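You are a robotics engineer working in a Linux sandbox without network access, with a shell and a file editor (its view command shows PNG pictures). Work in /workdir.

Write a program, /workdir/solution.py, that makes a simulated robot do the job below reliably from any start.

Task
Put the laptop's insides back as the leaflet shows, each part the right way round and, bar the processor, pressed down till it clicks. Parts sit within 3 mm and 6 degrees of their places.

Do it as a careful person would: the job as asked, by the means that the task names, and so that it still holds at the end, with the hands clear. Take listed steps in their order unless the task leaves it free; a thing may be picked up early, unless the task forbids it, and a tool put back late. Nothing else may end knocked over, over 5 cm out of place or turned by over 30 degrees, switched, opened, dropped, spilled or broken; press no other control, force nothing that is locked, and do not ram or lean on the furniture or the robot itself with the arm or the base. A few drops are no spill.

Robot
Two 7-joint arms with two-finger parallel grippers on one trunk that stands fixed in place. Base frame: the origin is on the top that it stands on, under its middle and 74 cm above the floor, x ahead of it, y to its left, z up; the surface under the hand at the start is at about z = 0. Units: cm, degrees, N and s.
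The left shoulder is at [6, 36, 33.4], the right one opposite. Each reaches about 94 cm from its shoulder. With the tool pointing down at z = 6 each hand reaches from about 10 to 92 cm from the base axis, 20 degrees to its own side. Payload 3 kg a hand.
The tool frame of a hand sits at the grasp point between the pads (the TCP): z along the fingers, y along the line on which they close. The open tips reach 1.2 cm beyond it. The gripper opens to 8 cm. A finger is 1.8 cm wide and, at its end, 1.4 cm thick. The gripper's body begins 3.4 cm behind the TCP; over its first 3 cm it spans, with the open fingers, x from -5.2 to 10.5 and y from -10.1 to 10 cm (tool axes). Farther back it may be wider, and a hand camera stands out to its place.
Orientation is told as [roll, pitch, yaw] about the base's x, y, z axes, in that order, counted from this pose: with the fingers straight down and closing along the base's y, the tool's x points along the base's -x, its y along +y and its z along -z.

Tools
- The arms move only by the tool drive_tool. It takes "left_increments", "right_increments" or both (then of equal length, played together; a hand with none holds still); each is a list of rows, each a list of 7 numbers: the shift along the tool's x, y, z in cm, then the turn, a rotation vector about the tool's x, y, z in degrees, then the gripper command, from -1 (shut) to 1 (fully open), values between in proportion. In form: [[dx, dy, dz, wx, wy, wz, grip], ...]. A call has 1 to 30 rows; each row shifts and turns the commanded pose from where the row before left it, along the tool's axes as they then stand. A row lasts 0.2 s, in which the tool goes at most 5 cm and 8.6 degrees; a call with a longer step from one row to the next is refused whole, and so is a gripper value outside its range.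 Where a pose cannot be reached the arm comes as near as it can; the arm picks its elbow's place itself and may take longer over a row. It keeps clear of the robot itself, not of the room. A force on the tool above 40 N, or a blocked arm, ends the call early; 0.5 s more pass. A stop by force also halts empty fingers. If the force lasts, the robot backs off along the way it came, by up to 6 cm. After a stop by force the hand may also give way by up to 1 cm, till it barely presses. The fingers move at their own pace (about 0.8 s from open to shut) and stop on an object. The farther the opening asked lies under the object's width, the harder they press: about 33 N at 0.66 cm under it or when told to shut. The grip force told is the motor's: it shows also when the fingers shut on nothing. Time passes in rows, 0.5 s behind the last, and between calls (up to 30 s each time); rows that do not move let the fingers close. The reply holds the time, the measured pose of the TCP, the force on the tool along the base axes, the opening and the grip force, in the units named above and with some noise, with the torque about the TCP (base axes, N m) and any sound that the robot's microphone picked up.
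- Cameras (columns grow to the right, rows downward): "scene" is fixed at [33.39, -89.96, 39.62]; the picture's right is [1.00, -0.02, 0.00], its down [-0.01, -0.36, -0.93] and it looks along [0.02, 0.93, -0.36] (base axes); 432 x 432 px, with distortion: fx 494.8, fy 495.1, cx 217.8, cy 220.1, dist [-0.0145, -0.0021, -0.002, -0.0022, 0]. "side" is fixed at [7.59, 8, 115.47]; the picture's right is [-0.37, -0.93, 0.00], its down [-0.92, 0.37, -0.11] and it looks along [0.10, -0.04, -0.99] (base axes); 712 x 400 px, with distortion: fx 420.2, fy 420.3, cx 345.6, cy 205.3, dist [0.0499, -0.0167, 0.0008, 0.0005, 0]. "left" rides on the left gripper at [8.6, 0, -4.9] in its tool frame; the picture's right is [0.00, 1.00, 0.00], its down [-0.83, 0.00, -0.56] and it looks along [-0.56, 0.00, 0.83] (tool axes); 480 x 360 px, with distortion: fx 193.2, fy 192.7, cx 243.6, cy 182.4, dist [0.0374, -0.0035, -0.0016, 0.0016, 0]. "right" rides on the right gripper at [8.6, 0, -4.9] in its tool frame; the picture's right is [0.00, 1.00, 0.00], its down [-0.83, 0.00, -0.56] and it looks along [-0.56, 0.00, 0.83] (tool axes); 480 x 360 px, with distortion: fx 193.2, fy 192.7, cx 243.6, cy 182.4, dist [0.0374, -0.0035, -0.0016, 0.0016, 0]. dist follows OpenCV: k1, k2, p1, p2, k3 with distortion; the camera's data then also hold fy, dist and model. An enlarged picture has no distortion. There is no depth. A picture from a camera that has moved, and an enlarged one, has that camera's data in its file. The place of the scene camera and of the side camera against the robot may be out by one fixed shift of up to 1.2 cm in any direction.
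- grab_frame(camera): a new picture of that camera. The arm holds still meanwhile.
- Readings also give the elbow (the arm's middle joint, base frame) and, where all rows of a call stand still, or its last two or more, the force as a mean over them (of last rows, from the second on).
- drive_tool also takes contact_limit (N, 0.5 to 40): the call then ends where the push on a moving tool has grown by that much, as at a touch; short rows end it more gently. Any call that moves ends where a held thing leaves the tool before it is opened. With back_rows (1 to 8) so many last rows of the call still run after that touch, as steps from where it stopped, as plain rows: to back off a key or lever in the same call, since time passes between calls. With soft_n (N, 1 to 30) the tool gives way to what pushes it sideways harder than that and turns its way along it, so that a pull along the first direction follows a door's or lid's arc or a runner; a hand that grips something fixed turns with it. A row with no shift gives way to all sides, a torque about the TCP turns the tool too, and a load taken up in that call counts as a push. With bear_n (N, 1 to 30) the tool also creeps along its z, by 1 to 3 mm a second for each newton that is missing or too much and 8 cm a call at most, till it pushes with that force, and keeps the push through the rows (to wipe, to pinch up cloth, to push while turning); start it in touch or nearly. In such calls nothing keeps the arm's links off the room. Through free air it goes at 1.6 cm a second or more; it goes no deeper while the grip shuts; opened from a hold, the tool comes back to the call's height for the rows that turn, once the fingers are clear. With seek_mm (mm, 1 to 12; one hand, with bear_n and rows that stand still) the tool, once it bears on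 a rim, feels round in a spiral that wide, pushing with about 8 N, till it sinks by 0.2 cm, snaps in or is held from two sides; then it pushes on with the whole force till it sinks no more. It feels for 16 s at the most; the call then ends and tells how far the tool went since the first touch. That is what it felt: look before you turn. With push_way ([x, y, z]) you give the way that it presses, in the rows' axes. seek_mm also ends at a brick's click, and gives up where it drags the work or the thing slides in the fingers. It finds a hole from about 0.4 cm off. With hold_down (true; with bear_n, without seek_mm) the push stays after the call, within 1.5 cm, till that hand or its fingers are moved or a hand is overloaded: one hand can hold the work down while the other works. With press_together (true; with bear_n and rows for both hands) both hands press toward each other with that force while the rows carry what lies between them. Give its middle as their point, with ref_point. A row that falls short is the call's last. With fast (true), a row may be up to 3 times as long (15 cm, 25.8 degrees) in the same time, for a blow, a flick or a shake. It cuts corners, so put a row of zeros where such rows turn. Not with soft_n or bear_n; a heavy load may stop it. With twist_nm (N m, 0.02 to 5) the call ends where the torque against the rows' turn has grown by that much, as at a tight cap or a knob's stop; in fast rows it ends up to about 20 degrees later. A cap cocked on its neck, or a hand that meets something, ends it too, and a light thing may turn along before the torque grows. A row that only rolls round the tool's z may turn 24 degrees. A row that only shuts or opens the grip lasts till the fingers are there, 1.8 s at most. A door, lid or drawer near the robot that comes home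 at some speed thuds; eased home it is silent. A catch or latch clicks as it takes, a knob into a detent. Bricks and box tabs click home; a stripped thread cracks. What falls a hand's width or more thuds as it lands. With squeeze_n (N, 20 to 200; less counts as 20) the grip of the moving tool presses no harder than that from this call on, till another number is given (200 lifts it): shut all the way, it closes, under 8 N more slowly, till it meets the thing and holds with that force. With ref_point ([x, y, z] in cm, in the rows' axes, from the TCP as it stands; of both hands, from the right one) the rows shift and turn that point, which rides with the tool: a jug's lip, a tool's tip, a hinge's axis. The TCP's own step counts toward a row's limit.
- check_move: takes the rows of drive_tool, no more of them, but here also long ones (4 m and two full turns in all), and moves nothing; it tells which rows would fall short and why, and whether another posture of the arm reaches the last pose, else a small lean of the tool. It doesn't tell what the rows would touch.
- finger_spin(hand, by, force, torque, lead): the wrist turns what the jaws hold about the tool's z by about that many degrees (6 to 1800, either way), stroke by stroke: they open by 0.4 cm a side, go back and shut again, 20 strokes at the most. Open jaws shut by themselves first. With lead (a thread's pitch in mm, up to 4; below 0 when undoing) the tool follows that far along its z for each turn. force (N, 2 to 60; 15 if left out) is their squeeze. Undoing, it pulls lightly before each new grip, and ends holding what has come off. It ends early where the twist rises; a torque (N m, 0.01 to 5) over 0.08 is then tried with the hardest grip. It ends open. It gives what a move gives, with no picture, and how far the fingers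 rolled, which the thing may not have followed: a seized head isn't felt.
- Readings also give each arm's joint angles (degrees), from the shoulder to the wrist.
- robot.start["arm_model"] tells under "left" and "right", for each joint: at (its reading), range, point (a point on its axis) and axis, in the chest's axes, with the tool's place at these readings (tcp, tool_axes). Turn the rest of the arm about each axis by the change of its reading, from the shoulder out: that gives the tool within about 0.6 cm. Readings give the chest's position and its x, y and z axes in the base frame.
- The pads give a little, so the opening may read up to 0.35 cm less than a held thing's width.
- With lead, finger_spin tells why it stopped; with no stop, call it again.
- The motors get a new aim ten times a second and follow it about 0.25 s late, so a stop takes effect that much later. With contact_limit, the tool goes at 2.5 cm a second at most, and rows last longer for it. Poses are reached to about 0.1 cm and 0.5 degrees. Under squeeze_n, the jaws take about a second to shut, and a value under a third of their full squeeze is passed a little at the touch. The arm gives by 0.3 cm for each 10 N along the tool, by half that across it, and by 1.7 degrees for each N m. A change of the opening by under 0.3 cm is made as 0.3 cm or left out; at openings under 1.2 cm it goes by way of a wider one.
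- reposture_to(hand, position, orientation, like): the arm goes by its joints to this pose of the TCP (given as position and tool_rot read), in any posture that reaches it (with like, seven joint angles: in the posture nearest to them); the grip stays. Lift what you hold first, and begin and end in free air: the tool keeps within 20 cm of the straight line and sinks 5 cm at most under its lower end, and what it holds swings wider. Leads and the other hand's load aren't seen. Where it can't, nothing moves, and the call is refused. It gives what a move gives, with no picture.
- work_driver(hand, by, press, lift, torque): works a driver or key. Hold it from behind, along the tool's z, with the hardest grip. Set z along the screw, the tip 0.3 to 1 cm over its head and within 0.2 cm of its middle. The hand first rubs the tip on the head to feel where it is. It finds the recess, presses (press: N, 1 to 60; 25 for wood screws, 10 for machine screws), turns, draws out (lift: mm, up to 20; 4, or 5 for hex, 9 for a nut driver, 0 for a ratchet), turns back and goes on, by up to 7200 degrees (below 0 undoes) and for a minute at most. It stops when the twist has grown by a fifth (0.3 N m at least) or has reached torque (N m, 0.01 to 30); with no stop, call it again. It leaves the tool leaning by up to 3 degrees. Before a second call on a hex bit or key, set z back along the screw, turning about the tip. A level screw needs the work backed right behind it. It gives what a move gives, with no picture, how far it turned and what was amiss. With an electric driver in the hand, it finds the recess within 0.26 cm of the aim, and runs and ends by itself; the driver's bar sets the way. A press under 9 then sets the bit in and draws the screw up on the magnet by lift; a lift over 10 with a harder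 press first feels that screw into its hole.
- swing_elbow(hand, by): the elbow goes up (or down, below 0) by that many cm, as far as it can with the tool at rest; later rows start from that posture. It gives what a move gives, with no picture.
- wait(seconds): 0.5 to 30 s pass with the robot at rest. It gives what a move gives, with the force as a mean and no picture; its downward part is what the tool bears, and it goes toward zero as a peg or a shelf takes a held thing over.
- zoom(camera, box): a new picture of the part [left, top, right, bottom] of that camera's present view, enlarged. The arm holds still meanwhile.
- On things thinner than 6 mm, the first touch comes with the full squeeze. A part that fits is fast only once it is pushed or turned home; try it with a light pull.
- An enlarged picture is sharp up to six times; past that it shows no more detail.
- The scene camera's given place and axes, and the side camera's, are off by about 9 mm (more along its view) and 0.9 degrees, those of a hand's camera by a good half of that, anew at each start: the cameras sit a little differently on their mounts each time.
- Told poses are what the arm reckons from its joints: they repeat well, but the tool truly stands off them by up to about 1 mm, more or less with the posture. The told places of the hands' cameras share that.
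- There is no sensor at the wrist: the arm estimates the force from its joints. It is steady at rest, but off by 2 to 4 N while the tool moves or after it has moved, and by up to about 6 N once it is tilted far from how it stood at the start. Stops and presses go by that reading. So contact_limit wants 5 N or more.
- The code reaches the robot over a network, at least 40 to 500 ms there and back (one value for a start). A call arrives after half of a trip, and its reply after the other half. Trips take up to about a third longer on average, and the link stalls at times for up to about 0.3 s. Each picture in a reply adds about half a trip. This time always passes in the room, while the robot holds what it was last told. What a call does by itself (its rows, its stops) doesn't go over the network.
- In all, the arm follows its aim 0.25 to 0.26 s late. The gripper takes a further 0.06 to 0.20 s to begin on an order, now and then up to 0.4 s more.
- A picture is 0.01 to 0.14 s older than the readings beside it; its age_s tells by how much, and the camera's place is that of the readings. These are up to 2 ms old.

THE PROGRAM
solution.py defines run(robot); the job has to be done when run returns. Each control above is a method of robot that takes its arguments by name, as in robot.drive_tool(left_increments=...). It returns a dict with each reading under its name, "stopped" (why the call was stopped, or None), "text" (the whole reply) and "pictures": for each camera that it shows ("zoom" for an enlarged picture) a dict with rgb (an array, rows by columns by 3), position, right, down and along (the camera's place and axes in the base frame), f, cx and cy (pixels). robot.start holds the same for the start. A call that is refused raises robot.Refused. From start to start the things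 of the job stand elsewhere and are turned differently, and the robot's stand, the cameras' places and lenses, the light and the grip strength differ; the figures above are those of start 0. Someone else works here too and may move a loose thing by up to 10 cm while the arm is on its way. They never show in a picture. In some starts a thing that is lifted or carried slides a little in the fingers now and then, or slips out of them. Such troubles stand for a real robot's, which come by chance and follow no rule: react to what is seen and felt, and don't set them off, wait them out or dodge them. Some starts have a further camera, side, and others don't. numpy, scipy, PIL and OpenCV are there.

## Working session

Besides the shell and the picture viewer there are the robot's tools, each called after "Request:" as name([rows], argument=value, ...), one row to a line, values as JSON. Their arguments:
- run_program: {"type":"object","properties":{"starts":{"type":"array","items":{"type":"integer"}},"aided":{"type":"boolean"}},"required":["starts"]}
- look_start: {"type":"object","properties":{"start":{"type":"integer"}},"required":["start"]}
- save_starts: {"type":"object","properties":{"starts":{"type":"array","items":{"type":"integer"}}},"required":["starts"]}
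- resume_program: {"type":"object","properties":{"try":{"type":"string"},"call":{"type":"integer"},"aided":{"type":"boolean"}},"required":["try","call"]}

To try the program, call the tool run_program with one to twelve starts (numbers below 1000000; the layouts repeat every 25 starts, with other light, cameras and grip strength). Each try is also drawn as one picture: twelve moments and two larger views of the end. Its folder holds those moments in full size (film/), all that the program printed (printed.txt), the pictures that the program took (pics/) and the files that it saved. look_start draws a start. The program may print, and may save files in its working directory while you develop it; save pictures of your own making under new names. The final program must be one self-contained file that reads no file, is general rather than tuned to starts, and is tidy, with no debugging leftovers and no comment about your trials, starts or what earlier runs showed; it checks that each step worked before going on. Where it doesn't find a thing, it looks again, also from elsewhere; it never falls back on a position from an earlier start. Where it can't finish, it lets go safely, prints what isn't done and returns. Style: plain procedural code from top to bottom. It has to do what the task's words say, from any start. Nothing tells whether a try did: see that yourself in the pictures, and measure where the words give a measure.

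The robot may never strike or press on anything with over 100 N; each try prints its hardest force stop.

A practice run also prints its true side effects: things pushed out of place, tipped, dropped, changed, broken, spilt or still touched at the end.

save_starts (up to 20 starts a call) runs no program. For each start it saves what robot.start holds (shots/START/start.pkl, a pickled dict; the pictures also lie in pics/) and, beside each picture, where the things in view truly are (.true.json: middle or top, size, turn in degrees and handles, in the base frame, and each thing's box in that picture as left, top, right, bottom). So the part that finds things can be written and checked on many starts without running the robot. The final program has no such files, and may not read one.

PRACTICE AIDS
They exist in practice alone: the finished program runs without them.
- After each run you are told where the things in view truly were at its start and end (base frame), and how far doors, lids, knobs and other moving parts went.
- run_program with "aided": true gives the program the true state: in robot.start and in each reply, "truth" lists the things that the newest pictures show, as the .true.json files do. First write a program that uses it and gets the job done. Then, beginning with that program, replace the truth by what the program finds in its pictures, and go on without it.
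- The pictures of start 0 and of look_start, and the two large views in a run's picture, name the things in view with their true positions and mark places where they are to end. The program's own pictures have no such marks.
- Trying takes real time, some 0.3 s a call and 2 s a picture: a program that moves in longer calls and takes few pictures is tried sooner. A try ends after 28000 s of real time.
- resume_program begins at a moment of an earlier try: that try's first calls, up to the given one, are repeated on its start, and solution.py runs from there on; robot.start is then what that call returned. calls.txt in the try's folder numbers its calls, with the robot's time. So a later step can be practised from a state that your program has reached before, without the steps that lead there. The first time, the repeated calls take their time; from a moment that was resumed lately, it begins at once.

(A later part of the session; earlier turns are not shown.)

```bash
cd /workdir && grep -n "" runs/041_start516/log.txt | grep -v "^[0-9]*:      [a-z]" | cut -c1-200 | head -90; cat src/j_wedge.py
```

```text
1:calib [37 28s] right [ 36.27 -16.06   0.  ] yaw -90 tilt 0 [0.96 0.97 0.99]
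2:calib [71 67s] left [ 36.39 -16.    -0.  ] yaw -90 tilt 0 [1.04 1.01 1.01]
3:leaflet [79 90s] None False
4:   recognise [135 136s] 18 views cpu 34 
21:  sunken [135 136s] 32 [14.6   5.01] yaw 168
22:  sunken [146 176s] 3 [14.75  5.11] yaw 78
23:  stroke [146 176s] right step [ 0.47 -1.74] tip [17.09  5.91  1.24] yaw 90 pitch 8 cost 3.2
24:   touch [146 176s] right [ 42.23 -32.95   2.47] yaw 90 tilt 8
25:   touched [150 184s] [-0.02  0.03  0.01] [0.9, 0.8, 0.7]
26:     [16.89  5.92  2.44][ 1 -2 14] [16.94  5.8   2.45][-4 15 24] [16.94  5.58  2.42][-6 18 26] [16.98  5.13  2.41][-9 17 26] [16.99  4.91  2.4 ][-8 17 26] [16.97  4.72  2.4 ][-9 16 26] [17.05  4.44
27:   stroked [207 314s] [ 0.39 -1.45]
28:  sunken [216 320s] 3 [14.58  4.42] yaw 69
29:  stroke [216 320s] right step [0.69 0.4 ] tip [17.12  5.12  1.24] yaw 90 pitch 8 cost 2.7
30:   touch [216 320s] right [ 41.43 -32.98   2.47] yaw 90 tilt 8
31:   touched [220 328s] [ 0.02  0.09 -0.  ] [0.3, -1.1, 2.1]
32:     STOPPED [240 370s] drive_tool stopped in row 4 (right hand): the force on the tool passed its limit at 44 N (the readings are from after the stop); the commanded pose is now the me
33:     [16.86  5.15  2.44][ 2 -2 14] [16.87  5.15  2.42][ 1 -2 26] [16.92  5.17  2.42][-14  -7  27] [16.98  5.23  2.42][-15  -9  26] [17.07  5.28  2.41][-15  -8  26] [17.11  5.33  2.4 ][-17  -7  28] 
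34:   stroked [241 371s] [0.72 0.42]
35:  sunken [250 378s] 3 [14.56  4.53] yaw 72
36:  stroke [250 378s] right step [0.69 0.4 ] tip [17.1   5.24  1.24] yaw 90 pitch 8 cost 3.5
37:   touch [250 378s] right [ 41.55 -32.96   2.47] yaw 90 tilt 8
38:   touched [254 386s] [ 0.05 -0.02 -0.  ] [1.6, -0.4, 1.4]
39:     STOPPED [274 426s] drive_tool stopped in row 3 (right hand): the force on the tool passed its limit at 40 N (the readings are from after the stop); the commanded pose is now the me
40:     [16.95  5.29  2.44][ 2 -1 13] [16.95  5.29  2.42][ 1  2 21] [16.97  5.33  2.43][-15  -6  26] [17.06  5.37  2.42][-16  -8  26] [17.08  5.41  2.41][-17  -9  29] [17.16  5.47  2.41][-16  -8  26] 
41:   stroked [275 428s] [0.69 0.4 ]
42:  sunken [284 435s] 3 [14.59  4.73] yaw 72
43:  stroke [284 435s] right step [0.69 0.4 ] tip [17.14  5.43  1.24] yaw 90 pitch 8 cost 3.4
44:   touch [284 435s] right [ 41.75 -33.     2.47] yaw 90 tilt 8
45:   touched [288 442s] [-0.01  0.01  0.01] [0.3, -0.2, 2.0]
46:     STOPPED [308 484s] drive_tool stopped in row 4 (right hand): the force on the tool passed its limit at 44 N (the readings are from after the stop); the commanded pose is now the me
47:     [16.96  5.44  2.45][ 2 -2 14] [16.97  5.46  2.42][ 2 -3 29] [16.99  5.48  2.42][-12  -7  27] [17.03  5.5   2.41][-16  -6  26] [17.14  5.58  2.42][-15  -6  26] [17.19  5.63  2.43][-17  -9  29] 
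48:   stroked [309 485s] [0.66 0.38]
49:  sunken [318 491s] 3 [14.71  4.96] yaw 75
50:  stroke [318 491s] right step [0.77 0.21] tip [17.15  5.87  1.24] yaw 90 pitch 8 cost 3.2
51:   touch [318 491s] right [ 42.18 -33.01   2.47] yaw 90 tilt 8
52:   touched [322 500s] [-0.    0.01 -0.  ] [0.9, -0.3, 1.3]
53:     STOPPED [342 541s] drive_tool stopped in row 5 (right hand): the force on the tool passed its limit at 40 N (the readings are from after the stop); the commanded pose is now the me
54:     [16.97  5.87  2.44][ 2 -2 13] [16.97  5.87  2.42][ 0 -2 25] [16.96  5.88  2.44][-15  -5  27] [16.99  5.89  2.44][-17  -5  27] [17.2   5.95  2.41][-18  -4  27] [17.21  5.97  2.42][-17  -3  27] 
55:   stroked [343 543s] [0.78 0.21]
56:  sunken [352 549s] 3 [14.79  5.17] yaw 72
57:  stroke [352 549s] right step [0.77 0.21] tip [17.13  5.88  1.24] yaw 90 pitch 8 cost 2.7
58:   touch [352 549s] right [ 42.19 -32.99   2.47] yaw 90 tilt 8
59:   touched [356 557s] [ 0.02  0.   -0.01] [1.6, 0.0, 2.3]
60:     STOPPED [360 562s] drive_tool stopped in row 2 (right hand): the force on the tool passed its limit at 40 N (the readings are from after the stop); the commanded pose is now the me
61:     [16.96  5.91  2.43][ 2 -1 14] [16.96  5.91  2.42][ 0 -3 23] [16.96  5.92  2.41][ 1 -1 26] [16.96  6.04  2.48][0 3 4] [17.    5.96  2.49][0 0 4]
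62:   stroked [362 564s] [0.03 0.01]
63:  sunken [371 572s] 3 [14.77  5.18] yaw 72
64:  stroke [371 572s] right step [0.77 0.21] tip [17.11  5.88  1.24] yaw -90 pitch -8 cost 2.9
65:   touch [371 572s] right [ 42.2  -32.97   2.47] yaw -90 tilt 8
66:   touched [375 581s] [-0.03 -0.02 -0.01] [1.2, -0.4, 2.3]
67:     STOPPED [379 586s] drive_tool stopped in row 2 (right hand): the force on the tool passed its limit at 40 N (the readings are from after the stop); the commanded pose is now the me
68:     [16.96  5.86  2.43][ 2 -2 14] [16.96  5.87  2.41][-1 -4 24] [16.96  5.87  2.41][ 0 -2 26] [16.95  5.98  2.48][0 3 3]
69:   stroked [380 587s] [0.02 0.  ]
70:  sunken [389 594s] 3 [14.79  5.19] yaw 72
71:  stroke [389 594s] right step [0.77 0.21] tip [17.13  5.89  1.24] yaw 90 pitch 8 cost 3.5
72:   touch [389 594s] right [ 42.2  -32.99   2.47] yaw 90 tilt 8
73:   touched [393 602s] [0.06 0.01 0.02] [1.8, -0.5, 1.5]
74:     [16.96  5.96  2.46][-1 -2 14] [16.96  5.96  2.43][ 1 -2 28] [17.    6.    2.43][-16  -2  27] [17.22  6.12  2.44][-12   0  23] [17.36  6.15  2.41][-14   0  26] [17.46  6.17  2.44][-15  -1  25] 
75:   stroked [412 634s] [0.6  0.16]
76:  sunken [421 641s] 3 [14.83  5.25] yaw 72
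77:  stroke [421 641s] right step [0.57 0.57] tip [17.17  5.65  1.24] yaw -90 pitch -8 cost 3.9
78:   touch [421 641s] right [ 41.96 -33.03   2.47] yaw -90 tilt 8
79:   touched [425 650s] [-0.02  0.    0.03] [0.9, -0.7, 2.7]
80:     STOPPED [433 661s] drive_tool stopped in row 10 (right hand): the force on the tool passed its limit at 40 N (the readings are from after the stop); the commanded pose is now the m
81:     [17.01  5.62  2.46][ 2 -2 14] [17.02  5.64  2.43][ 1 -5 24] [17.02  5.63  2.43][ 2  0 26] [17.03  5.65  2.43][-9 -8 27] [17.04  5.7   2.42][-11  -7  21] [17.09  5.8   2.42][-12 -11  26] [17.1 
82:   stroked [435 664s] [0.25 0.25]
83:  sunken [444 671s] 3 [14.83  5.24] yaw 72
84:  stroke [444 671s] right step [0.57 0.57] tip [17.17  5.65  1.24] yaw 90 pitch 8 cost 4.5
85:   touch [444 671s] right [ 41.96 -33.03   2.47] yaw 90 tilt 8
86:   touched [448 679s] [ 0.07 -0.03  0.03] [1.0, -0.2, 1.3]
87:     [17.03  5.72  2.46][ 2 -2 13] [17.03  5.71  2.41][-2 -3 24] [17.05  5.72  2.4 ][-11 -11  29] [17.16  5.95  2.43][-10  -9  32] [17.27  6.09  2.45][-13  -6  23] [17.29  6.21  2.43][-13  -7  27] 
88:   stroked [470 717s] [0.43 0.43]
89:  sunken [479 724s] 3 [14.86  5.28] yaw 69
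90:  stroke [479 724s] right step [0.57 0.57] tip [17.2   5.68  1.24] yaw -90 pitch -8 cost 4.6
91:   touch [479 724s] right [ 41.99 -33.06   2.47] yaw -90 tilt 8
92:   touched [483 732s] [ 0.03 -0.05  0.03] [1.5, 0.4, 1.6]
93:     [17.08  5.71  2.46][ 2 -2 14] [17.06  5.72  2.41][ 1 -3 25] [17.07  5.74  2.41][-12 -11  26] [17.14  5.95  2.43][-13  -8  28] [17.22  6.13  2.43][-13 -10  30] [17.28  6.2   2.41][-14  -5  24] 
94:   stroked [506 773s] [0.43 0.43]
95:  sunken [515 780s] 3 [14.89  5.26] yaw 69
96:  stroke [515 780s] right step [ 0.77 -0.21] tip [17.14  5.66  1.24] yaw -90 pitch -8 cost 5.4
97:   touch [515 780s] right [ 41.97 -33.     2.47] yaw -90 tilt 8
98:   touched [519 788s] [ 0.08 -0.    0.01] [1.3, -0.7, 0.9]
99:     [16.96  5.72  2.44][ 5  0 16] [16.98  5.72  2.45][-10   2  22] [17.19  5.67  2.44][-13   5  20] [17.3   5.62  2.44][-15   2  27] [17.4   5.61  2.42][-16   3  28] [17.53  5.56  2.42][-16   3  2
100:   stroked [546 840s] [ 0.67 -0.18]
101:  sunken [555 847s] 3 [14.86  5.23] yaw 69
102:  stroke [555 847s] right step [ 0.77 -0.21] tip [17.11  5.63  1.24] yaw 90 pitch 8 cost 5.5
103:   touch [555 847s] right [ 41.94 -32.97   2.47] yaw 90 tilt 8
104:   touched [559 855s] [ 0.03  0.02 -0.  ] [1.3, -1.4, 2.0]
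105:     [16.93  5.66  2.43][ 3 -2 14] [16.94  5.66  2.41][-10   0  26] [17.1   5.62  2.41][-15   5  26] [17.18  5.6   2.41][-18   4  26] [17.27  5.54  2.41][-17   4  26] [17.33  5.53  2.41][-19   4  
106:   stroked [590 917s] [ 0.59 -0.16]
# ---------------------------------------------------------------- a processor that is caught under the case
# Between the case and its tray, a processor gives way only slowly, under a steady push. Till it reaches the wall, just
# its mirror-like die shows through the floor.

SUNKEN, DIE_TOP, CARD_TOP = 0.84, 1.23, 1.14
DIE, CARD = np.array([0.625, 0.79]), np.array([1.75, 1.75])
CORNERS = np.array([(1, 1, 0), (1, -1, 0), (-1, -1, 0), (-1, 1, 0)])
SLIP = 0.2  # the share of a stroke by which the fingertips creep over the processor


def inset(frame, half, points):
    """How far inside a rectangle the points lie."""
    return np.min(half - np.abs(apply(inverse(frame), points)[..., :2]), axis=-1)


def under_case(pose, half=CARD):
    """How far each corner of the processor, or of its die, lies inside the outline of the case."""
    return inset(ROOM.frame, CASE_EDGE, apply(pose, CORNERS * [*half, 0]))


def overlap_with_case(pose):
    return max(under_case(pose).max(), inset(pose, CARD, apply(ROOM.frame, CORNERS * [*CASE_EDGE, 0])).max())


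def grid_round(middle, reach, cell):
    x, y = np.meshgrid(*[cell * np.arange(-round(half / cell), round(half / cell) + 1) for half in reach], indexing="ij")
    return np.stack([x, y, 0 * x], -1) + middle


def traces(views, points, cell):
    """Where the die glints in the floor, and where the card shows beside the case: 1 for, -1 against, 0 hidden."""
    heights = cv2.dilate(ROOM.fixed, np.ones((3, 3)))
    ground = height_at(heights, points)
    floor, glints, beside, greens = [], [], [], []
    for view in views:
        coarse = points[::4, ::4]
        seen = unhidden(Record(**{**vars(view), "hiding": view.hiding[:1]}), coarse.reshape(-1, 3)).reshape(coarse.shape[:2])
        seen = cv2.erode(np.uint8(seen), np.ones((5, 5))).repeat(4, 0).repeat(4, 1)[:len(points), :points.shape[1]] > 0
        rays = camera_of(view)[:3, 3] - points
        for rise in (0.1, 0.25, 0.45, 0.7):
            seen &= height_at(heights, points + rise * rays / rays[..., 2:]) < DIE_TOP + rise
        colours = colours_at(view, project(view, points), 0.7)
        level, weight = np.log(colours + 25), np.float32(seen & (np.abs(ground - 1.2) < 0.02))[..., None]
        blurred = cv2.blur(np.dstack([level * weight, weight]), (int(5 / cell),) * 2)
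        floor.append(weight)
        glints.append(level - blurred[..., :3] / (blurred[..., 3:] + 1e-6))
        red, green, blue = np.moveaxis(level, -1, 0)
        beside.append(seen & (ground < 1.1) & (red - blue < 0.6))
        greens.append(beside[-1] * np.clip((green - np.maximum(red, blue)) / 0.12 - 0.3, 0, 1))
    count = np.sum(floor, axis=0)
    mean, square = (np.sum(np.multiply(floor, np.power(glints, power)), axis=0) / (count + 1e-6) for power in (1, 2))
    glint = np.mean(square - np.where(mean > 0, 0.7, 0.97) * mean ** 2, axis=-1)
    die = (count[..., 0] > 1) * (glint - 0.045 ** 2) / (glint + 0.045 ** 2)
    return np.float32(die), np.float32((2 * np.sum(greens, axis=0) - np.sum(beside, axis=0)) / np.maximum(np.sum(beside, axis=0), 1))


def sunken_pose(views, middle, reach, cell):
    """The pose of a processor under the case that suits the views best, or None."""
    points = grid_round([*middle[:2], 1.2], reach, cell)
    die, card = traces(views, points, cell)
    patch, found = grid_round(0, (3, 3), cell), []
    for yaw in np.arange(0, 180, 60 * cell):
        score = 0
        for trace, half, hole in ((die, DIE, 0), (card, CARD, inset(turn(z=yaw), DIE, patch) > 0)):
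            depth = inset(turn(z=yaw), half, patch)
            score += cv2.filter2D(trace, -1, np.clip(0.5 + depth / cell, 0, 1) - hole, borderType=cv2.BORDER_CONSTANT)
            score -= cv2.filter2D(np.maximum(trace, 0), -1, 0.6 * (np.abs(depth + 0.25) < 0.2), borderType=cv2.BORDER_CONSTANT)
        place = points.reshape(-1, 3)[score.argmax()]
        found.append(Record(cost=-score.max() * cell ** 2, pose=shift(*place[:2], SUNKEN) @ turn(z=yaw)))
    best = cheapest(found)
    return best.pose if best.cost < -0.35 else None


def ways_out(pose, maps, ducking):
    """Straight strokes that bring the processor out, the best first. Pressed on its card, it ducks under pads and walls."""
    cell, reach = 0.2, np.array([16, 21])
    points = grid_round(ROOM.frame[:3, 3], reach, cell)
    depth, tall = inset(ROOM.frame, CASE_EDGE, points), height_at(maps.plain, points) > 1.25
    room = distance_transform_edt(~(tall & (depth < -0.2)), cell) - 1.2
    if not ducking:
        room = np.minimum(room, distance_transform_edt(~(tall & (depth > 0.35)), cell))
    toll = 1 + 3 * np.clip(1.7 - room, 0, 1) + 40 * np.clip(0.7 - room, 0, 0.7)
    left = np.where(depth < -3, 0.0, 1e4)
    for _ in range(120):
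        for step in [(i, j) for i in range(-2, 3) for j in range(-2, 3) if np.gcd(i, j) == 1]:
            left = np.minimum(left, np.roll(left, step, (0, 1)) + cell * np.hypot(*step) * toll)
    strokes = []
    for angle in range(0, 360, 15):
        for length in (0.35, 0.5, 0.8, 1.3, 2, 3):
            step = apply(turn(z=angle), [length, 0, 0])
            line = (np.linspace(pose[:3, 3], pose[:3, 3] + step, 20) - points[0, 0])[:, :2].T / cell
            tolls, lefts = (map_coordinates(values, line, order=1, mode="nearest") for values in (toll, left))
            strokes.append(((lefts[0] - lefts[-1]) / (tolls.mean() * (length + 0.2)), step))
    return [(gain, step) for gain, step in sorted(strokes, key=lambda stroke: -stroke[0]) if gain > 0.3]


def ways_round(pose):
    """Strokes along the wall, with their levers, that turn the processor if its die stands square to the wall and cannot duck."""
    place, skew = apply(inverse(ROOM.frame), pose[:3, 3]), (heading_of(inverse(ROOM.frame) @ pose @ DOWN)[0] + 45) % 90 - 45
    if abs(skew) > 14 or under_case(pose, DIE).min() < 0.05:
        return []
    axis, sense = np.argmin(CASE_EDGE - np.abs(place[:2])), np.copysign(1, skew)
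    outward = ROOM.frame[:3, axis] * np.sign(place[axis])
    return [(apply(turn(z=75 * side), length * outward), 2 * side) for side in (sense, -sense) for length in (1.8, 1.2, 0.7)]


def fingertip_settings(part):
    """Ways to set the shut fingertips on the processor, flat or on their edge, the handiest first."""
    settings = []
    for yaw in heading_of(ROOM.frame @ DOWN)[0] + np.arange(0, 360, 45):
        for pitch in (0, 8, -8, 22, 38):
            lean = turn(z=yaw) @ on_tip_edge(pitch)
            tips = apply(lean, finger_points(0))
            sole = apply(turn(z=yaw), grid_round(0, (0 if pitch else 0.6, 1.2), 0.2).reshape(-1, 3))
            for hand in HANDS:
                tool = shift(*part.pose[:2, 3], DIE_TOP) @ lean
                cost = strain_at(hand, tool) + abs(pitch) / 25 + 2 * (hand != ROBOT.busy) + gap(tool, tool_pose(hand))[1] / 200
                settings.append(Record(hand=hand, lean=lean, tips=tips[tips[:, 2] < 0.9][::2], sole=sole, flat=pitch == 0,
                                       cost=cost + worn(part, hand, tool) / 2))
    return sorted((setting for setting in settings if setting.cost < 6), key=lambda setting: setting.cost)


def strokes_to_try(pose, maps):
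    """Yields, the best first: the face to press on, its height, whether with flat fingertips, the step and the lever."""
    if under_case(pose).min() < -0.3:
        corner = apply(pose, CORNERS[under_case(pose).argmin()] * [*CARD, 0]) - pose[:3, 3]
        pulls = [(step, 0.6 * np.cross(corner, unit(step))[2]) for _, step in ways_out(pose, maps, True)]
        yield from ((CARD, CARD_TOP, False, step, lever) for step, lever in ways_round(pose) + pulls)
    ways = ways_out(pose, maps, False)
    for flat in (True, False):
        for gain, step in ways:
            if gain > 0.65 * flat * ways[0][0] and under_case(shift(*step) @ pose, DIE).min() > -0.1:
                yield DIE, DIE_TOP, flat, step, 0


def plan_stroke(part, stalled):
    """Where to set the shut fingertips on the caught processor, and how far to push it; or None."""
    maps, pose, settings = height_maps(part), part.pose, fingertip_settings(part)
    for half, top, flat, step, lever in strokes_to_try(pose, maps):
        alike = [plan for plan in stalled if plan.top == top and gap(plan.pose, pose)[0] < 0.5 and unit(plan.step) @ unit(step) > 0.95]
        plan = len(alike) < 3 and cheapest(stroke_on(pose, half, top, step, lever, way, maps) for way in settings if way.flat == flat)
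        if plan:
            return plan
    return None


def stroke_on(pose, half, top, step, lever, setting, maps):
    """The best plan for this step, that far off the middle, with the fingertips set so on this face of the processor; or None."""
    spots = grid_round([*pose[:2, 3], top], (2.4, 2.4), 0.1).reshape(-1, 3)
    spots = spots[(inset(pose, half, spots) > -0.6) & (height_at(maps.sharp, spots) < top) & (inset(ROOM.frame, TRAY_EDGE, spots + step) > 0)]
    soles = spots[:, None] + setting.sole
    depth = np.minimum(inset(pose, half, soles), inset(pose, half, soles + SLIP * step))
    bearing_on = depth > 0.08
    count = bearing_on.sum(1) / (4 if setting.flat else 1)
    middles = (bearing_on[..., None] * soles).sum(1) / np.maximum(bearing_on.sum(1), 1)[:, None]
    cost = np.abs(np.cross(middles - pose[:3, 3], unit(step))[:, 2] - lever) + 0.5 * np.linalg.norm(middles - spots, axis=1)
    cost += 3 * np.maximum(0, 0.35 - depth.max(1)) + 3 / np.maximum(count, 0.01) + abs(lever) * count / 10
    order = np.argsort(cost)
    spots, cost = spots[order[count[order] >= 3]], cost[order[count[order] >= 3]]
    for share in (1, 0, *np.arange(0.35, np.linalg.norm(step), 0.35) / np.linalg.norm(step)):
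        tips = spots[:, None] + share * step + setting.tips
        free = np.all(tips[..., 2] > height_at(maps.sharp, tips), axis=1)
        spots, cost = spots[free], cost[free]
    if not len(spots):
        return None
    tool = shift(*spots[0]) @ setting.lean
    if min(room_below(maps.wide, moved, PALM_POINTS) for moved in (tool, shift(*step) @ tool)) < 0.3:
        return None
    return Record(hand=setting.hand, tool=tool, step=step, pose=pose, top=top, flat=setting.flat, cost=setting.cost + cost[0])


def stroke(plan):
    """Bears on the processor and pushes it along, till the stroke is done or it stalls. Tells how far it came."""
    hand, way, length = plan.hand, unit(plan.step), np.linalg.norm(plan.step)
    push, load = (22, 27) if plan.top == CARD_TOP else (22, 25.5) if plan.flat else (19, 22)
    touch(hand, plan.tool, [shift(*plan.step) @ plan.tool])
    start, gone = tool_pose(hand)[:3, 3], [0.0]
    stopped = any(press_with(hand, -load * UP) for _ in range(3))
    while not stopped and gone[-1] < length - 0.04 and (len(gone) < 18 or gone[-1] - gone[-13] > 0.05):
        aim = unit((start + (gone[-1] + 1) * way - tool_pose(hand)[:3, 3]) * [1, 1, 0])
        stopped = press_with(hand, push * aim - load * UP, *((60, 0) if len(gone) < 4 else (110, 8)))
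        gone.append((tool_pose(hand)[:3, 3] - start) @ way)
    for force in (load, load, 15, 5, 0):
        if np.linalg.norm(ROBOT.now[hand + "_force"]) > max(force, 5):
            press_with(hand, -force * UP)
    lift(hand, 4)
    return gone[-1] * way * (1 - SLIP)


def watch_sunken(part):
    """Looks closely, from above and aslant, for the processor under the case. Tells whether it is near where it should be."""
    place = part.pose[:3, 3] + 0.8 * UP
    views = views_of(place, 15, 11, leaning=28) + views_of(place, 16, 12, (-0.4, 0.4), leaning=4)
    pose = sunken_pose(views, place, (4.5, 4.5), 0.05) if views else None
    part.pose = part.pose if pose is None else pose
    part.doubt = doubt_about(part.pose, part.pose, np.array([0.3, 0.3, 0.3, 8, 8, 5]))
    return pose is not None


def is_caught(part):
    return overlap_with_case(part.pose) > 0 and middle_of(part)[2] < 1.3 and tilt_of(part.pose) < 10


def is_found_caught(part, views):
    """Searches for the processor in the open and, in these and further views, under the case. Tells whether it is there."""
    for round_number in range(1, 5):
        if part.pose is not None and examine(part) and not is_caught(part):
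            return False
        views = views or [view for x, y in ((-10, -5), (-10, 5), (0, 5), (0, -5), (10, -5), (10, 5)) for leaning in (28, 4)
                          for view in views_of(apply(ROOM.frame, [x, y, 2]), 20, 22, (-0.4, 0.4), leaning=leaning)]
        part.pose, views = sunken_pose(views, ROOM.frame[:3, 3], (14.5, 19.5), 0.1), []
        if part.pose is not None and watch_sunken(part):
            return is_caught(part)
        survey(round_number)
    raise Trouble("the processor was not found")


def free_processor(part, views):
    """Works the processor out from under the case, if it is caught there."""
    caught, stalled = is_found_caught(part, views), []
    for _ in tries(90):
        if not caught:
            return
        plan, near = plan_stroke(part, stalled), neighbours(part)
        if not plan and not near:
            break
        try:
            if plan:
                part.pose = shift(*stroke(plan)) @ part.pose
            else:
                set_aside(near)
        except Trouble:
            let_go(ROBOT.busy)
        caught = is_caught(part) if watch_sunken(part) else is_found_caught(part, [])
        if plan and difference(part.pose, plan.pose)[:3] @ unit(plan.step) < 0.12:
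            part.tried.append((plan.hand, plan.tool))
            stalled.append(plan)
    raise Trouble("the processor does not come out from under the case")
```

```bash
cd /workdir && awk '/LID HINGE/{f=1} f' runs/041_start522/log.txt | cut -c1-190 | grep -v "^      [a-z]" | head -130
```

```text
LID HINGE [498 665s]
  examine [504 670s] lid hinge right True [ 55.77 -41.1    0.62] yaw 119 tilt 0 ev 0.73 
  plan [504 670s] lid hinge right SEAT w 2.40 [0.   0.   1.25] pitch 0 depth 0.63 drop 0.00 spread 0.9 cost 0.0
   hold [513 683s] w 2.29 [-0.03  0.01 -0.02] [-0.04 -0.37  0.02] 0.61
   hold [516 686s] w 2.29 [0.02 0.   0.02] [ 0.04  0.35 -0.03] 0.68
   seat [ 0.05  0.02  0.01  0.   -0.   -0.01]
   release [521 692s] [-0.02 -0.01  0.2   0.37 -0.03 -0.15] [-1.3, -1.3, 0.6]
  examine [529 700s] lid hinge right True [45.81 -3.32  2.08] yaw 90 tilt 0 ev 0.76 [ 0.01  0.03  0.18 -0.2   0.05  0.16]
   touch [529 700s] right [45.8  -3.35  3.77] yaw 90 tilt 0
   touched [533 705s] [ 0.01 -0.06  0.22] [-1.6, -1.1, 1.0]
   bear [534 707s] 12 [ 0.01 -0.01 -0.02] [-1.9, -2.1, 11.7]
     HEARD [535 709s] drive_tool heard: snap
   bear [535 709s] 20 [-0.04 -0.01 -0.13] [-1.1, -2.1, 19.0]
LID HINGE [536 710s]
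   recognise [542 713s] 2 views cpu 2 [43.53  2.07  0.54] yaw 3 tilt 26
  examine [548 722s] lid hinge right False False False 
   recognise [551 737s] 1 views cpu 1 
   recognise [557 743s] 2 views cpu 2 [49.22 -6.52  0.33] yaw 91 tilt 2
  examine [563 752s] lid hinge right False False False 
   recognise [569 768s] 2 views cpu 2 [43.35 19.96  0.39] yaw -0 tilt 2
  examine [577 785s] lid hinge left False False False 
   recognise [583 799s] 2 views cpu 2 None
  examine [583 799s] lid hinge left False False False 
   recognise [591 810s] 2 views cpu 2 [ 29.15 -40.54   1.  ] yaw -69 tilt 108
  examine [597 817s] lid hinge right False False False 
   recognise [603 833s] 2 views cpu 2 [31.14  2.24 -0.07] yaw -0 tilt 23
  examine [609 840s] lid hinge right False False False 
   recognise [665 905s] 18 views cpu 16 
   recognise [673 928s] 2 views cpu 2 [ 39.84 -44.24   0.75] yaw 0 tilt 10
  examine [673 928s] lid hinge right True [ 39.84 -44.36   1.34] yaw 1 tilt 12 ev 0.49 
   recognise [679 934s] 2 views cpu 2 [ 40.52 -44.22   0.18] yaw 90 tilt 1
  examine [679 934s] speaker right True [ 40.52 -44.21   0.77] yaw 90 tilt 0 ev 0.49 
  plan [679 934s] speaker right ASIDE [20.   -0.01  0.  ] yaw 180 tilt 0 w 4.74 [0.  0.  1.1] pitch 0 depth 0.55 drop 0.00 spread 0.7 cost 1.3
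   hold [688 949s] w 4.68 [-0.02 -0.01 -0.01] [-0.1   0.07  0.06] 0.65
   hold [691 954s] w 4.68 [ 0.04 -0.01  0.05] [ 0.07 -0.17 -0.04] 0.67
   release [695 959s] [-0.03 -0.04 -0.04  0.07  0.21 -0.22] [-0.4, 0.1, 1.4]
   recognise [703 969s] 2 views cpu 2 [ 39.39 -42.43   0.44] yaw 0 tilt 16
  examine [709 977s] lid hinge right False False False 
   recognise [712 987s] 1 views cpu 1 
   recognise [718 993s] 2 views cpu 2 [ 38.39 -42.68   1.86] yaw -179 tilt 173
  examine [724 1001s] lid hinge right False False False 
   recognise [730 1016s] 2 views cpu 2 [ 45.   -43.11   1.37] yaw 90 tilt 88
  examine [736 1023s] lid hinge right False False False 
   recognise [742 1034s] 2 views cpu 2 [35.91  2.11 -0.12] yaw -0 tilt 9
  examine [748 1041s] lid hinge right False False False 
   recognise [754 1053s] 2 views cpu 2 [ 31.39 -33.9    0.05] yaw 0 tilt 9
  examine [760 1061s] lid hinge right False False False 
  examine [766 1077s] lid hinge right True [29.81 -3.21  1.5 ] yaw 0 tilt 9 ev 0.51 
  plan [766 1077s] lid hinge right SEAT w 0.90 [0.   0.   1.25] pitch 0 depth 0.42 drop 0.00 spread 0.9 cost 0.9
   TROUBLE [773 1089s] the lid hinge was not gripped as planned
  examine [780 1098s] lid hinge right True [29.84 -3.19  1.56] yaw 0 tilt 10 ev 0.51 
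  plan [780 1098s] lid hinge right SEAT w 0.90 [0.   0.   1.25] pitch 0 depth 0.47 drop 0.00 spread 0.9 cost 0.7
   TROUBLE [787 1106s] the lid hinge was not gripped as planned
   recognise [794 1110s] 2 views cpu 2 [29.65 -3.32  0.97] yaw 0 tilt 9
  examine [794 1110s] lid hinge right True [29.65 -3.22  1.58] yaw 0 tilt 10 ev 0.51 
  plan [794 1110s] lid hinge right SEAT w 2.40 [0.   0.   1.25] pitch -12 depth 0.56 drop 0.00 spread 0.9 cost 1.3
   TROUBLE [797 1116s] the lid hinge is no longer where it was
   recognise [803 1121s] 2 views cpu 2 [29.61 -0.65  1.33] yaw -0 tilt 4
  examine [809 1128s] lid hinge right False False False 
   recognise [812 1139s] 1 views cpu 1 
   recognise [818 1144s] 2 views cpu 2 [ 29.7  -12.42   1.09] yaw 0 tilt 5
  examine [824 1151s] lid hinge right False False False 
   recognise [880 1214s] 18 views cpu 14 
   recognise [888 1237s] 2 views cpu 2 None
  examine [888 1237s] lid hinge right False False False 
   recognise [894 1244s] 2 views cpu 2 [ 29.43 -28.63   0.94] yaw 0 tilt 10
  examine [894 1244s] lid hinge right True [ 29.43 -28.74   1.55] yaw 0 tilt 11 ev 0.48 
  plan [894 1244s] lid hinge right SEAT w 0.90 [0.   0.   1.25] pitch 35 depth 0.43 drop 0.00 spread 0.9 cost 3.4
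   TROUBLE [901 1254s] the lid hinge was not gripped as planned
   recognise [908 1258s] 2 views cpu 2 [ 29.62 -28.62   0.97] yaw 0 tilt 9
  examine [908 1258s] lid hinge right True [ 29.63 -28.72   1.58] yaw 0 tilt 10 ev 0.50 
  plan [908 1258s] lid hinge right SEAT w 0.90 [0.   0.   1.25] pitch -24 depth 0.48 drop 0.00 spread 0.9 cost 3.5
   TROUBLE [915 1275s] the lid hinge was not gripped as planned
   recognise [922 1286s] 2 views cpu 2 [ 29.65 -28.68   0.95] yaw 0 tilt 8
  examine [922 1286s] lid hinge right True [ 29.65 -28.58   1.56] yaw 0 tilt 9 ev 0.51 
  plan [922 1286s] lid hinge right SEAT w 0.90 [0.   0.   1.25] pitch 35 depth 0.51 drop 0.00 spread 0.9 cost 3.2
     stretch [922 1286s] right [-68.6, -47.6, 102.6, 149.9, 53.7, 70.2, -34.2]
   TROUBLE [932 1307s] the lid hinge was not gripped as planned
  examine [939 1312s] lid hinge right True [ 29.65 -28.56   1.6 ] yaw 0 tilt 9 ev 0.51 
  plan [939 1312s] lid hinge right SEAT w 0.90 [0.   0.   1.25] pitch -24 depth 0.53 drop 0.00 spread 0.9 cost 3.7
   TROUBLE [946 1325s] the lid hinge was not gripped as planned
  examine [953 1334s] lid hinge right True [ 29.65 -28.58   1.6 ] yaw 0 tilt 10 ev 0.52 
  plan [953 1334s] lid hinge left SEAT w 0.90 [0.   0.   1.25] pitch -12 depth 0.52 drop 0.00 spread 0.9 cost 4.5
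   TROUBLE [962 1351s] the lid hinge was not gripped as planned
   recognise [971 1365s] 2 views cpu 2 [ 29.64 -28.62   0.97] yaw 0 tilt 10
  examine [971 1365s] lid hinge right True [ 29.63 -28.59   1.6 ] yaw 0 tilt 10 ev 0.50 
  plan [971 1365s] lid hinge right SEAT w 2.40 [0.   0.   1.25] pitch 24 depth 0.46 drop 0.00 spread 0.9 cost 4.3
   TROUBLE [978 1379s] the lid hinge was not gripped as planned
   recognise [985 1385s] 2 views cpu 2 [ 29.63 -28.66   0.97] yaw 0 tilt 7
  examine [985 1385s] lid hinge right True [ 29.63 -28.58   1.58] yaw 0 tilt 8 ev 0.49 
  plan [985 1385s] lid hinge left SEAT w 0.90 [0.   0.   1.25] pitch -12 depth 0.56 drop 0.00 spread 0.9 cost 4.6
   TROUBLE [990 1398s] the lid hinge is no longer where it was
   recognise [998 1410s] 2 views cpu 3 [ 28.75 -30.09   2.57] yaw 44 tilt 176
  examine [1004 1418s] lid hinge right False False False 
   recognise [1007 1429s] 1 views cpu 1 
   recognise [1013 1435s] 2 views cpu 2 [ 36.36 -34.01   0.62] yaw 0 tilt 28
  examine [1019 1441s] lid hinge right False False False 
   recognise [1025 1452s] 2 views cpu 2 [ 42.46 -34.51   0.69] yaw -179 tilt 111
  examine [1031 1459s] lid hinge right False False False 
   recognise [1037 1477s] 2 views cpu 2 [41.24  2.09  0.95] yaw -107 tilt 180
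  examine [1043 1484s] lid hinge right False False False 
   recognise [1049 1498s] 2 views cpu 2 [ 31.93 -33.95   0.14] yaw -0 tilt 30
  examine [1055 1505s] lid hinge right False False False 
   recognise [1111 1566s] 18 views cpu 18 
   recognise [1119 1591s] 2 views cpu 2 [ 39.77 -59.39  -0.05] yaw 0 tilt 16
  examine [1125 1598s] lid hinge right False False False 
   recognise [1132 1616s] 2 views cpu 3 [ 45.88 -29.21   0.96] yaw 88 tilt 4
  examine [1138 1626s] lid hinge right False False False 
   recognise [1144 1639s] 2 views cpu 2 [ 22.81 -51.72   0.2 ] yaw 91 tilt 5
  examine [1150 1646s] lid hinge right False False False 
   recognise [1156 1657s] 2 views cpu 2 [ 36.6  -33.96   1.02] yaw 3 tilt 176
  examine [1162 1665s] lid hinge right False False False 
   recognise [1168 1680s] 2 views cpu 3 [ 42.41 -17.13   3.29] yaw -169 tilt 165
  examine [1174 1688s] lid hinge right False False False 
   recognise [1230 1750s] 18 views cpu 18 
   recognise [1236 1774s] 2 views cpu 2 [ 32.01 -14.66   1.04] yaw 90 tilt 7
  examine [1242 1782s] lid hinge left False False False 
   recognise [1248 1794s] 2 views cpu 2 [48.61 -3.97  1.34] yaw 89 tilt 104
  examine [1254 1799s] lid hinge left False False False 
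   recognise [1262 1816s] 2 views cpu 2 [ 31.03 -45.38   0.72] yaw 86 tilt 8
  examine [1268 1824s] lid hinge right False False False 
   recognise [1274 1837s] 2 views cpu 2 [ 49.59 -60.13   0.31] yaw 30 tilt 15
  examine [1280 1843s] lid hinge right False False False 
   recognise [1286 1855s] 2 views cpu 2 [24.25 -7.52  1.35] yaw -88 tilt 101
  examine [1292 1862s] lid hinge right False False False 
     stretch [1325 1895s] right [-58.0, -18.9, 100.3, 118.9, 14.2, 86.9, -13.6]
   recognise [1351 1930s] 18 views cpu 16 
   recognise [1359 1954s] 2 views cpu 2 [ 28.23 -33.93   0.06] yaw 0 tilt 6
  examine [1365 1962s] lid hinge right False False False 
   recognise [1371 1976s] 2 views cpu 2 [ 29.01 -33.92   0.07] yaw 0 tilt 10
```

```bash
cd /workdir && awk '/LID HINGE/{f=1} f' runs/041_start520/log.txt | cut -c1-190 | grep -v "^      [a-z]" | head -110
```

```text
LID HINGE [2121 3856s]
  examine [2127 3860s] lid hinge right True [ 27.89 -46.47   0.82] yaw 54 tilt 0 ev 0.67 
  plan [2127 3860s] lid hinge right SEAT w 2.40 [0.   0.   1.25] pitch 24 depth 0.63 drop 0.00 spread 0.9 cost 2.1
   hold [2136 3871s] w 2.29 [ 0.02 -0.01  0.02] [ 0.07  0.31 -0.02] 0.67
     STOPPED [2138 3874s] drive_tool stopped in row 11 (right hand): the held thing left the tool; the commanded pose is now the measured one
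   TROUBLE [2138 3874s] the right hand did not get to [46. -3.  7.]: stopped in row 11 (right hand): the held thing left the tool; the commanded pose is now the measured one
   release [2138 3874s] [ -0.29  -0.38   2.49  -0.25   0.34 164.21] [-1.3, -0.9, 0.5]
   recognise [2146 3881s] 2 views cpu 2 [ 41.17 -26.84   1.53] yaw 180 tilt 24
  examine [2152 3888s] lid hinge right False False False 
   recognise [2155 3899s] 1 views cpu 0 
  examine [2161 3904s] lid hinge right True [ 40.52 -28.78   1.81] yaw 81 tilt 1 ev 0.73 
  plan [2161 3904s] lid hinge right SEAT w 0.90 [0.   0.   1.25] pitch 0 depth 0.63 drop 0.00 spread 0.9 cost 1.0
   hold [2170 3915s] w 0.81 [-0.01 -0.06 -0.02] [ 0.06 -0.54 -0.19] 0.64
   hold [2173 3918s] w 0.81 [ 0.01  0.02 -0.  ] [-0.03 -0.33  0.05] 0.50
   seat [ 0.02  0.03  0.01  0.    0.   -0.01]
   release [2178 3924s] [ 0.02  0.07  0.24  0.04 -0.14 -0.07] [-0.3, -0.6, 3.0]
  examine [2186 3930s] lid hinge right True [45.9  -3.39  2.07] yaw 90 tilt 0 ev 0.79 [ 0.02  0.04  0.13 -0.11 -0.05  0.06]
   touch [2186 3930s] right [45.88 -3.43  3.8 ] yaw 90 tilt 0
   touched [2190 3935s] [-0.01 -0.02  0.24] [-1.8, -1.2, 2.1]
   bear [2191 3937s] 12 [ 0.03  0.01 -0.02] [-3.4, -4.2, 11.7]
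     HEARD [2192 3938s] drive_tool heard: snap
   bear [2192 3938s] 20 [-0.01 -0.04 -0.11] [-2.9, -3.4, 19.3]
LID HINGE [2193 3940s]
  examine [2199 3947s] lid hinge right True [ 11.19 -55.05   0.62] yaw 11 tilt 0 ev 0.61 
  plan [2199 3947s] lid hinge right SEAT w 0.90 [0.5  0.   1.25] pitch 45 depth 0.62 drop 0.00 spread 0.9 cost 4.3
     STOPPED [2207 3959s] drive_tool stopped in row 4 (right hand): the held thing left the tool; the commanded pose is now the measured one
   TROUBLE [2208 3959s] the lid hinge is not in the fingers as it should be
   hold [2208 3959s] w 0.00 [0. 0. 0.] [ 0. -0.  0.] 0.06
   release [2208 3959s] [-34.67 -51.57   2.12   0.03   0.62 -79.29] [-0.5, -2.2, -0.1]
   recognise [2216 3966s] 2 views cpu 2 None
  examine [2216 3966s] lid hinge right False False False 
   recognise [2219 3970s] 1 views cpu 1 
   recognise [2225 3976s] 2 views cpu 2 [ 13.96 -58.56   0.71] yaw 123 tilt 107
  examine [2231 3982s] lid hinge right True [ 14.46 -58.23   0.5 ] yaw -57 tilt 108 ev 0.53 
  plan [2231 3982s] lid hinge right ASIDE [ 47.77 -56.26   0.56] yaw -45 tilt 31 w 3.20 [ 0.   -0.7   0.23] pitch 35 depth 0.69 drop 0.06 spread 0.9 cost 6.6
   hold [2240 4007s] w 3.10 [-0.03 -0.05 -0.03] [0.01 0.01 0.13] 0.41
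     STOPPED [2242 4010s] drive_tool stopped in row 6 (right hand): the held thing left the tool; the commanded pose is now the measured one
   TROUBLE [2242 4010s] the right hand did not get to [ 47. -57.   5.]: stopped in row 6 (right hand): the held thing left the tool; the commanded pose is now the measured one
   release [2242 4010s] [-16.1   -2.15   3.07 -25.95  29.42  -5.96] [-1.4, -2.7, -0.5]
   recognise [2250 4017s] 2 views cpu 2 [ 31.43 -61.2    0.41] yaw -60 tilt 18
  examine [2250 4017s] lid hinge right True [ 31.59 -61.3    1.03] yaw -60 tilt 17 ev 0.49 
  plan [2250 4017s] lid hinge right SEAT w 2.40 [0.   0.   1.25] pitch 0 depth 0.63 drop 0.00 spread 0.9 cost 0.7
   TROUBLE [2257 4028s] the lid hinge was not gripped as planned
   recognise [2264 4033s] 2 views cpu 2 [ 29.36 -59.98   0.8 ] yaw -62 tilt 19
  examine [2264 4033s] lid hinge right True [ 29.52 -60.1    1.39] yaw -62 tilt 19 ev 0.52 
  plan [2264 4033s] lid hinge right SEAT w 0.90 [0.   0.   1.25] pitch 0 depth 0.63 drop 0.00 spread 0.9 cost 1.0
   TROUBLE [2273 4049s] the lid hinge is not in the fingers as it should be
   hold [2273 4049s] w 1.27 [0. 0. 0.] [ 0. -0. -0.] 0.13
   release [2277 4053s] [ -16.62  -56.57   -0.55  -16.89   18.78 -150.09] [0.6, -1.2, 2.6]
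  examine [2285 4062s] lid hinge right True [ 29.42 -60.08   1.45] yaw -62 tilt 16 ev 0.53 
  plan [2285 4062s] lid hinge right SEAT w 0.90 [0.   0.   1.25] pitch 0 depth 0.63 drop 0.00 spread 0.9 cost 1.4
   TROUBLE [2292 4073s] the lid hinge was not gripped as planned
   recognise [2299 4080s] 2 views cpu 2 [ 28.6  -60.19   0.65] yaw 126 tilt 3
  examine [2299 4080s] lid hinge right True [ 28.61 -60.22   1.3 ] yaw 126 tilt 3 ev 0.54 
  plan [2299 4080s] lid hinge right SEAT w 0.90 [0.   0.   1.25] pitch 0 depth 0.63 drop 0.00 spread 0.9 cost 2.4
   TROUBLE [2306 4092s] the lid hinge was not gripped as planned
   recognise [2313 4098s] 2 views cpu 2 [ 29.62 -60.28   0.24] yaw 144 tilt 3
  examine [2313 4098s] lid hinge right True [ 29.64 -60.28   0.9 ] yaw 144 tilt 3 ev 0.51 
  plan [2313 4098s] lid hinge right SEAT w 0.90 [0.   0.   1.25] pitch 12 depth 0.63 drop 0.00 spread 0.9 cost 2.4
   hold [2322 4113s] w 1.27 [-0.03  0.01 -0.03] [-0.01 -0.28 -0.03] 0.38
   hold [2325 4117s] w 1.27 [0.   0.01 0.  ] [-0.04  0.52  0.04] 0.26
   seat [ 0.01 -0.04  0.   -0.    0.    0.03]
   release [2330 4122s] [ 0.06  0.01  0.42 -0.   -0.23  0.21] [-1.9, -0.9, 1.8]
  examine [2338 4134s] lid hinge right True [ 45.95 -28.9    2.7 ] yaw 90 tilt 1 ev 0.62 [ 0.04  0.29  0.78  0.72 -0.24  0.44]
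  plan [2338 4134s] lid hinge right SEAT w 2.40 [0.   0.   1.25] pitch 0 depth 0.63 drop 0.00 spread 0.9 cost 2.2
   TROUBLE [2345 4145s] the lid hinge was not gripped as planned
  examine [2352 4151s] lid hinge right True [ 45.94 -28.89   2.73] yaw 90 tilt 1 ev 0.63 [ 0.03  0.3   0.82  0.56 -0.66  0.44]
  plan [2352 4151s] lid hinge right SEAT w 2.40 [0.   0.   1.25] pitch 0 depth 0.63 drop 0.00 spread 0.9 cost 2.5
   TROUBLE [2359 4163s] the lid hinge was not gripped as planned
  examine [2366 4170s] lid hinge right True [ 45.95 -28.89   2.72] yaw 90 tilt 1 ev 0.64 [ 0.04  0.29  0.8   0.01 -0.46  0.41]
  plan [2366 4170s] lid hinge right SEAT w 0.90 [0.   0.   1.25] pitch 0 depth 0.63 drop 0.00 spread 0.9 cost 2.8
   TROUBLE [2373 4181s] the lid hinge was not gripped as planned
  examine [2380 4187s] lid hinge right True [ 45.95 -28.87   2.7 ] yaw 91 tilt 1 ev 0.64 [ 0.04  0.3   0.78 -0.23 -0.51  0.46]
  plan [2380 4187s] lid hinge right SEAT w 0.90 [0.   0.   1.25] pitch 0 depth 0.63 drop 0.00 spread 0.9 cost 3.1
   TROUBLE [2387 4201s] the lid hinge was not gripped as planned
  examine [2394 4211s] lid hinge right True [ 45.94 -28.89   2.68] yaw 90 tilt 1 ev 0.64 [ 0.03  0.29  0.77 -0.17 -0.47  0.39]
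  plan [2394 4211s] lid hinge right SEAT w 2.40 [0.   0.   1.25] pitch 24 depth 0.63 drop 0.00 spread 0.9 cost 4.3
   TROUBLE [2401 4222s] the lid hinge was not gripped as planned
  examine [2409 4231s] lid hinge right True [ 45.93 -29.     2.66] yaw 90 tilt 1 ev 0.64 [ 0.02  0.18  0.74 -0.25 -0.39 -0.07]
  plan [2409 4231s] lid hinge left SEAT w 0.90 [0.   0.   1.25] pitch -12 depth 0.63 drop 0.00 spread 0.9 cost 4.5
   TROUBLE [2418 4249s] the lid hinge was not gripped as planned
  examine [2427 4263s] lid hinge right True [ 46.   -29.07   2.78] yaw 87 tilt 1 ev 0.62 [ 0.09  0.1   0.86 -0.51 -0.9  -2.82]
  plan [2427 4263s] lid hinge right SEAT w 0.90 [0.   0.   1.25] pitch 24 depth 0.63 drop 0.00 spread 0.9 cost 4.4
   TROUBLE [2434 4277s] the lid hinge was not gripped as planned
  examine [2441 4287s] lid hinge right True [ 46.02 -29.09   2.7 ] yaw 87 tilt 1 ev 0.64 [ 0.12  0.08  0.78 -0.13 -0.86 -3.05]
  plan [2441 4287s] lid hinge right SEAT w 0.90 [0.   0.   1.25] pitch 24 depth 0.63 drop 0.00 spread 0.9 cost 4.7
   TROUBLE [2448 4296s] the lid hinge was not gripped as planned
  examine [2455 4301s] lid hinge right True [ 46.01 -29.06   2.72] yaw 87 tilt 1 ev 0.63 [ 0.1   0.11  0.81 -0.19 -0.81 -3.12]
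  plan [2455 4301s] lid hinge left SEAT w 2.40 [0.   0.   1.25] pitch 12 depth 0.63 drop 0.00 spread 0.9 cost 4.8
   TROUBLE [2464 4321s] the lid hinge was not gripped as planned
  examine [2473 4336s] lid hinge right True [ 46.01 -29.08   2.67] yaw 87 tilt 1 ev 0.65 [ 0.11  0.1   0.75 -0.01 -0.92 -3.12]
  plan [2473 4336s] lid hinge right SEAT w 0.90 [0.   0.   1.25] pitch -24 depth 0.63 drop 0.00 spread 0.9 cost 4.8
   hold [2482 4349s] w 1.27 [-0.02 -0.03 -0.08] [-0.04  2.24 -0.2 ] 0.35
   hold [2485 4350s] w 1.27 [-0.   -0.02  0.01] [-0.   -0.11 -0.12] 0.41
   seat [ 0.04  0.12  0.01 -0.04 -0.02  0.03]
   TROUBLE [2492 4357s] the right hand did not get to [ 46. -29.   3.]: stopped in row 1 (right hand): the force on the tool changed by as much as was asked; the commanded pose now lies on t
   release [2493 4358s] [ 0.13  0.03  0.73 -0.07 -0.36  0.02] [-0.9, 0.5, 2.6]
   recognise [2501 4366s] 2 views cpu 1 [ 46.01 -28.98   2.02] yaw 90 tilt 1
  examine [2501 4366s] lid hinge right True [ 46.   -28.97   2.66] yaw 90 tilt 1 ev 0.63 [ 0.1   0.2   0.74 -0.28 -1.16 -0.35]
  plan [2501 4366s] lid hinge left SEAT w 2.40 [0.   0.   1.25] pitch -12 depth 0.63 drop 0.00 spread 0.9 cost 4.8
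   TROUBLE [2506 4380s] the lid hinge is no longer where it was
  examine [2514 4392s] lid hinge right True [ 46.08 -28.98   2.71] yaw 90 tilt 1 ev 0.53 [ 0.17  0.2   0.79 -0.13 -0.48 -0.54]
  plan [2514 4392s] lid hinge right SEAT w 2.40 [0.   0.   1.25] pitch 12 depth 0.63 drop 0.00 spread 0.9 cost 5.3
   TROUBLE [2521 4405s] the lid hinge was not gripped as planned
  examine [2528 4413s] lid hinge right True [ 46.07 -29.01   2.68] yaw 90 tilt 0 ev 0.56 [ 0.16  0.17  0.76 -0.02  0.   -0.49]
  plan [2528 4413s] lid hinge left SEAT w 0.90 [0.   0.   1.25] pitch 35 depth 0.63 drop 0.00 spread 0.9 cost 5.6
   hold [2539 4431s] w 1.27 [-0.02  0.01 -0.06] [-0.12 -0.65  0.09] 0.57
   hold [2542 4433s] w 1.27 [0.01 0.09 0.03] [-0.25  0.59 -0.08] 0.56
   seat [-0.01  0.04 -0.    0.    0.   -0.05]
     hop [2549 4439s] [0.02 0.03 0.69]
```

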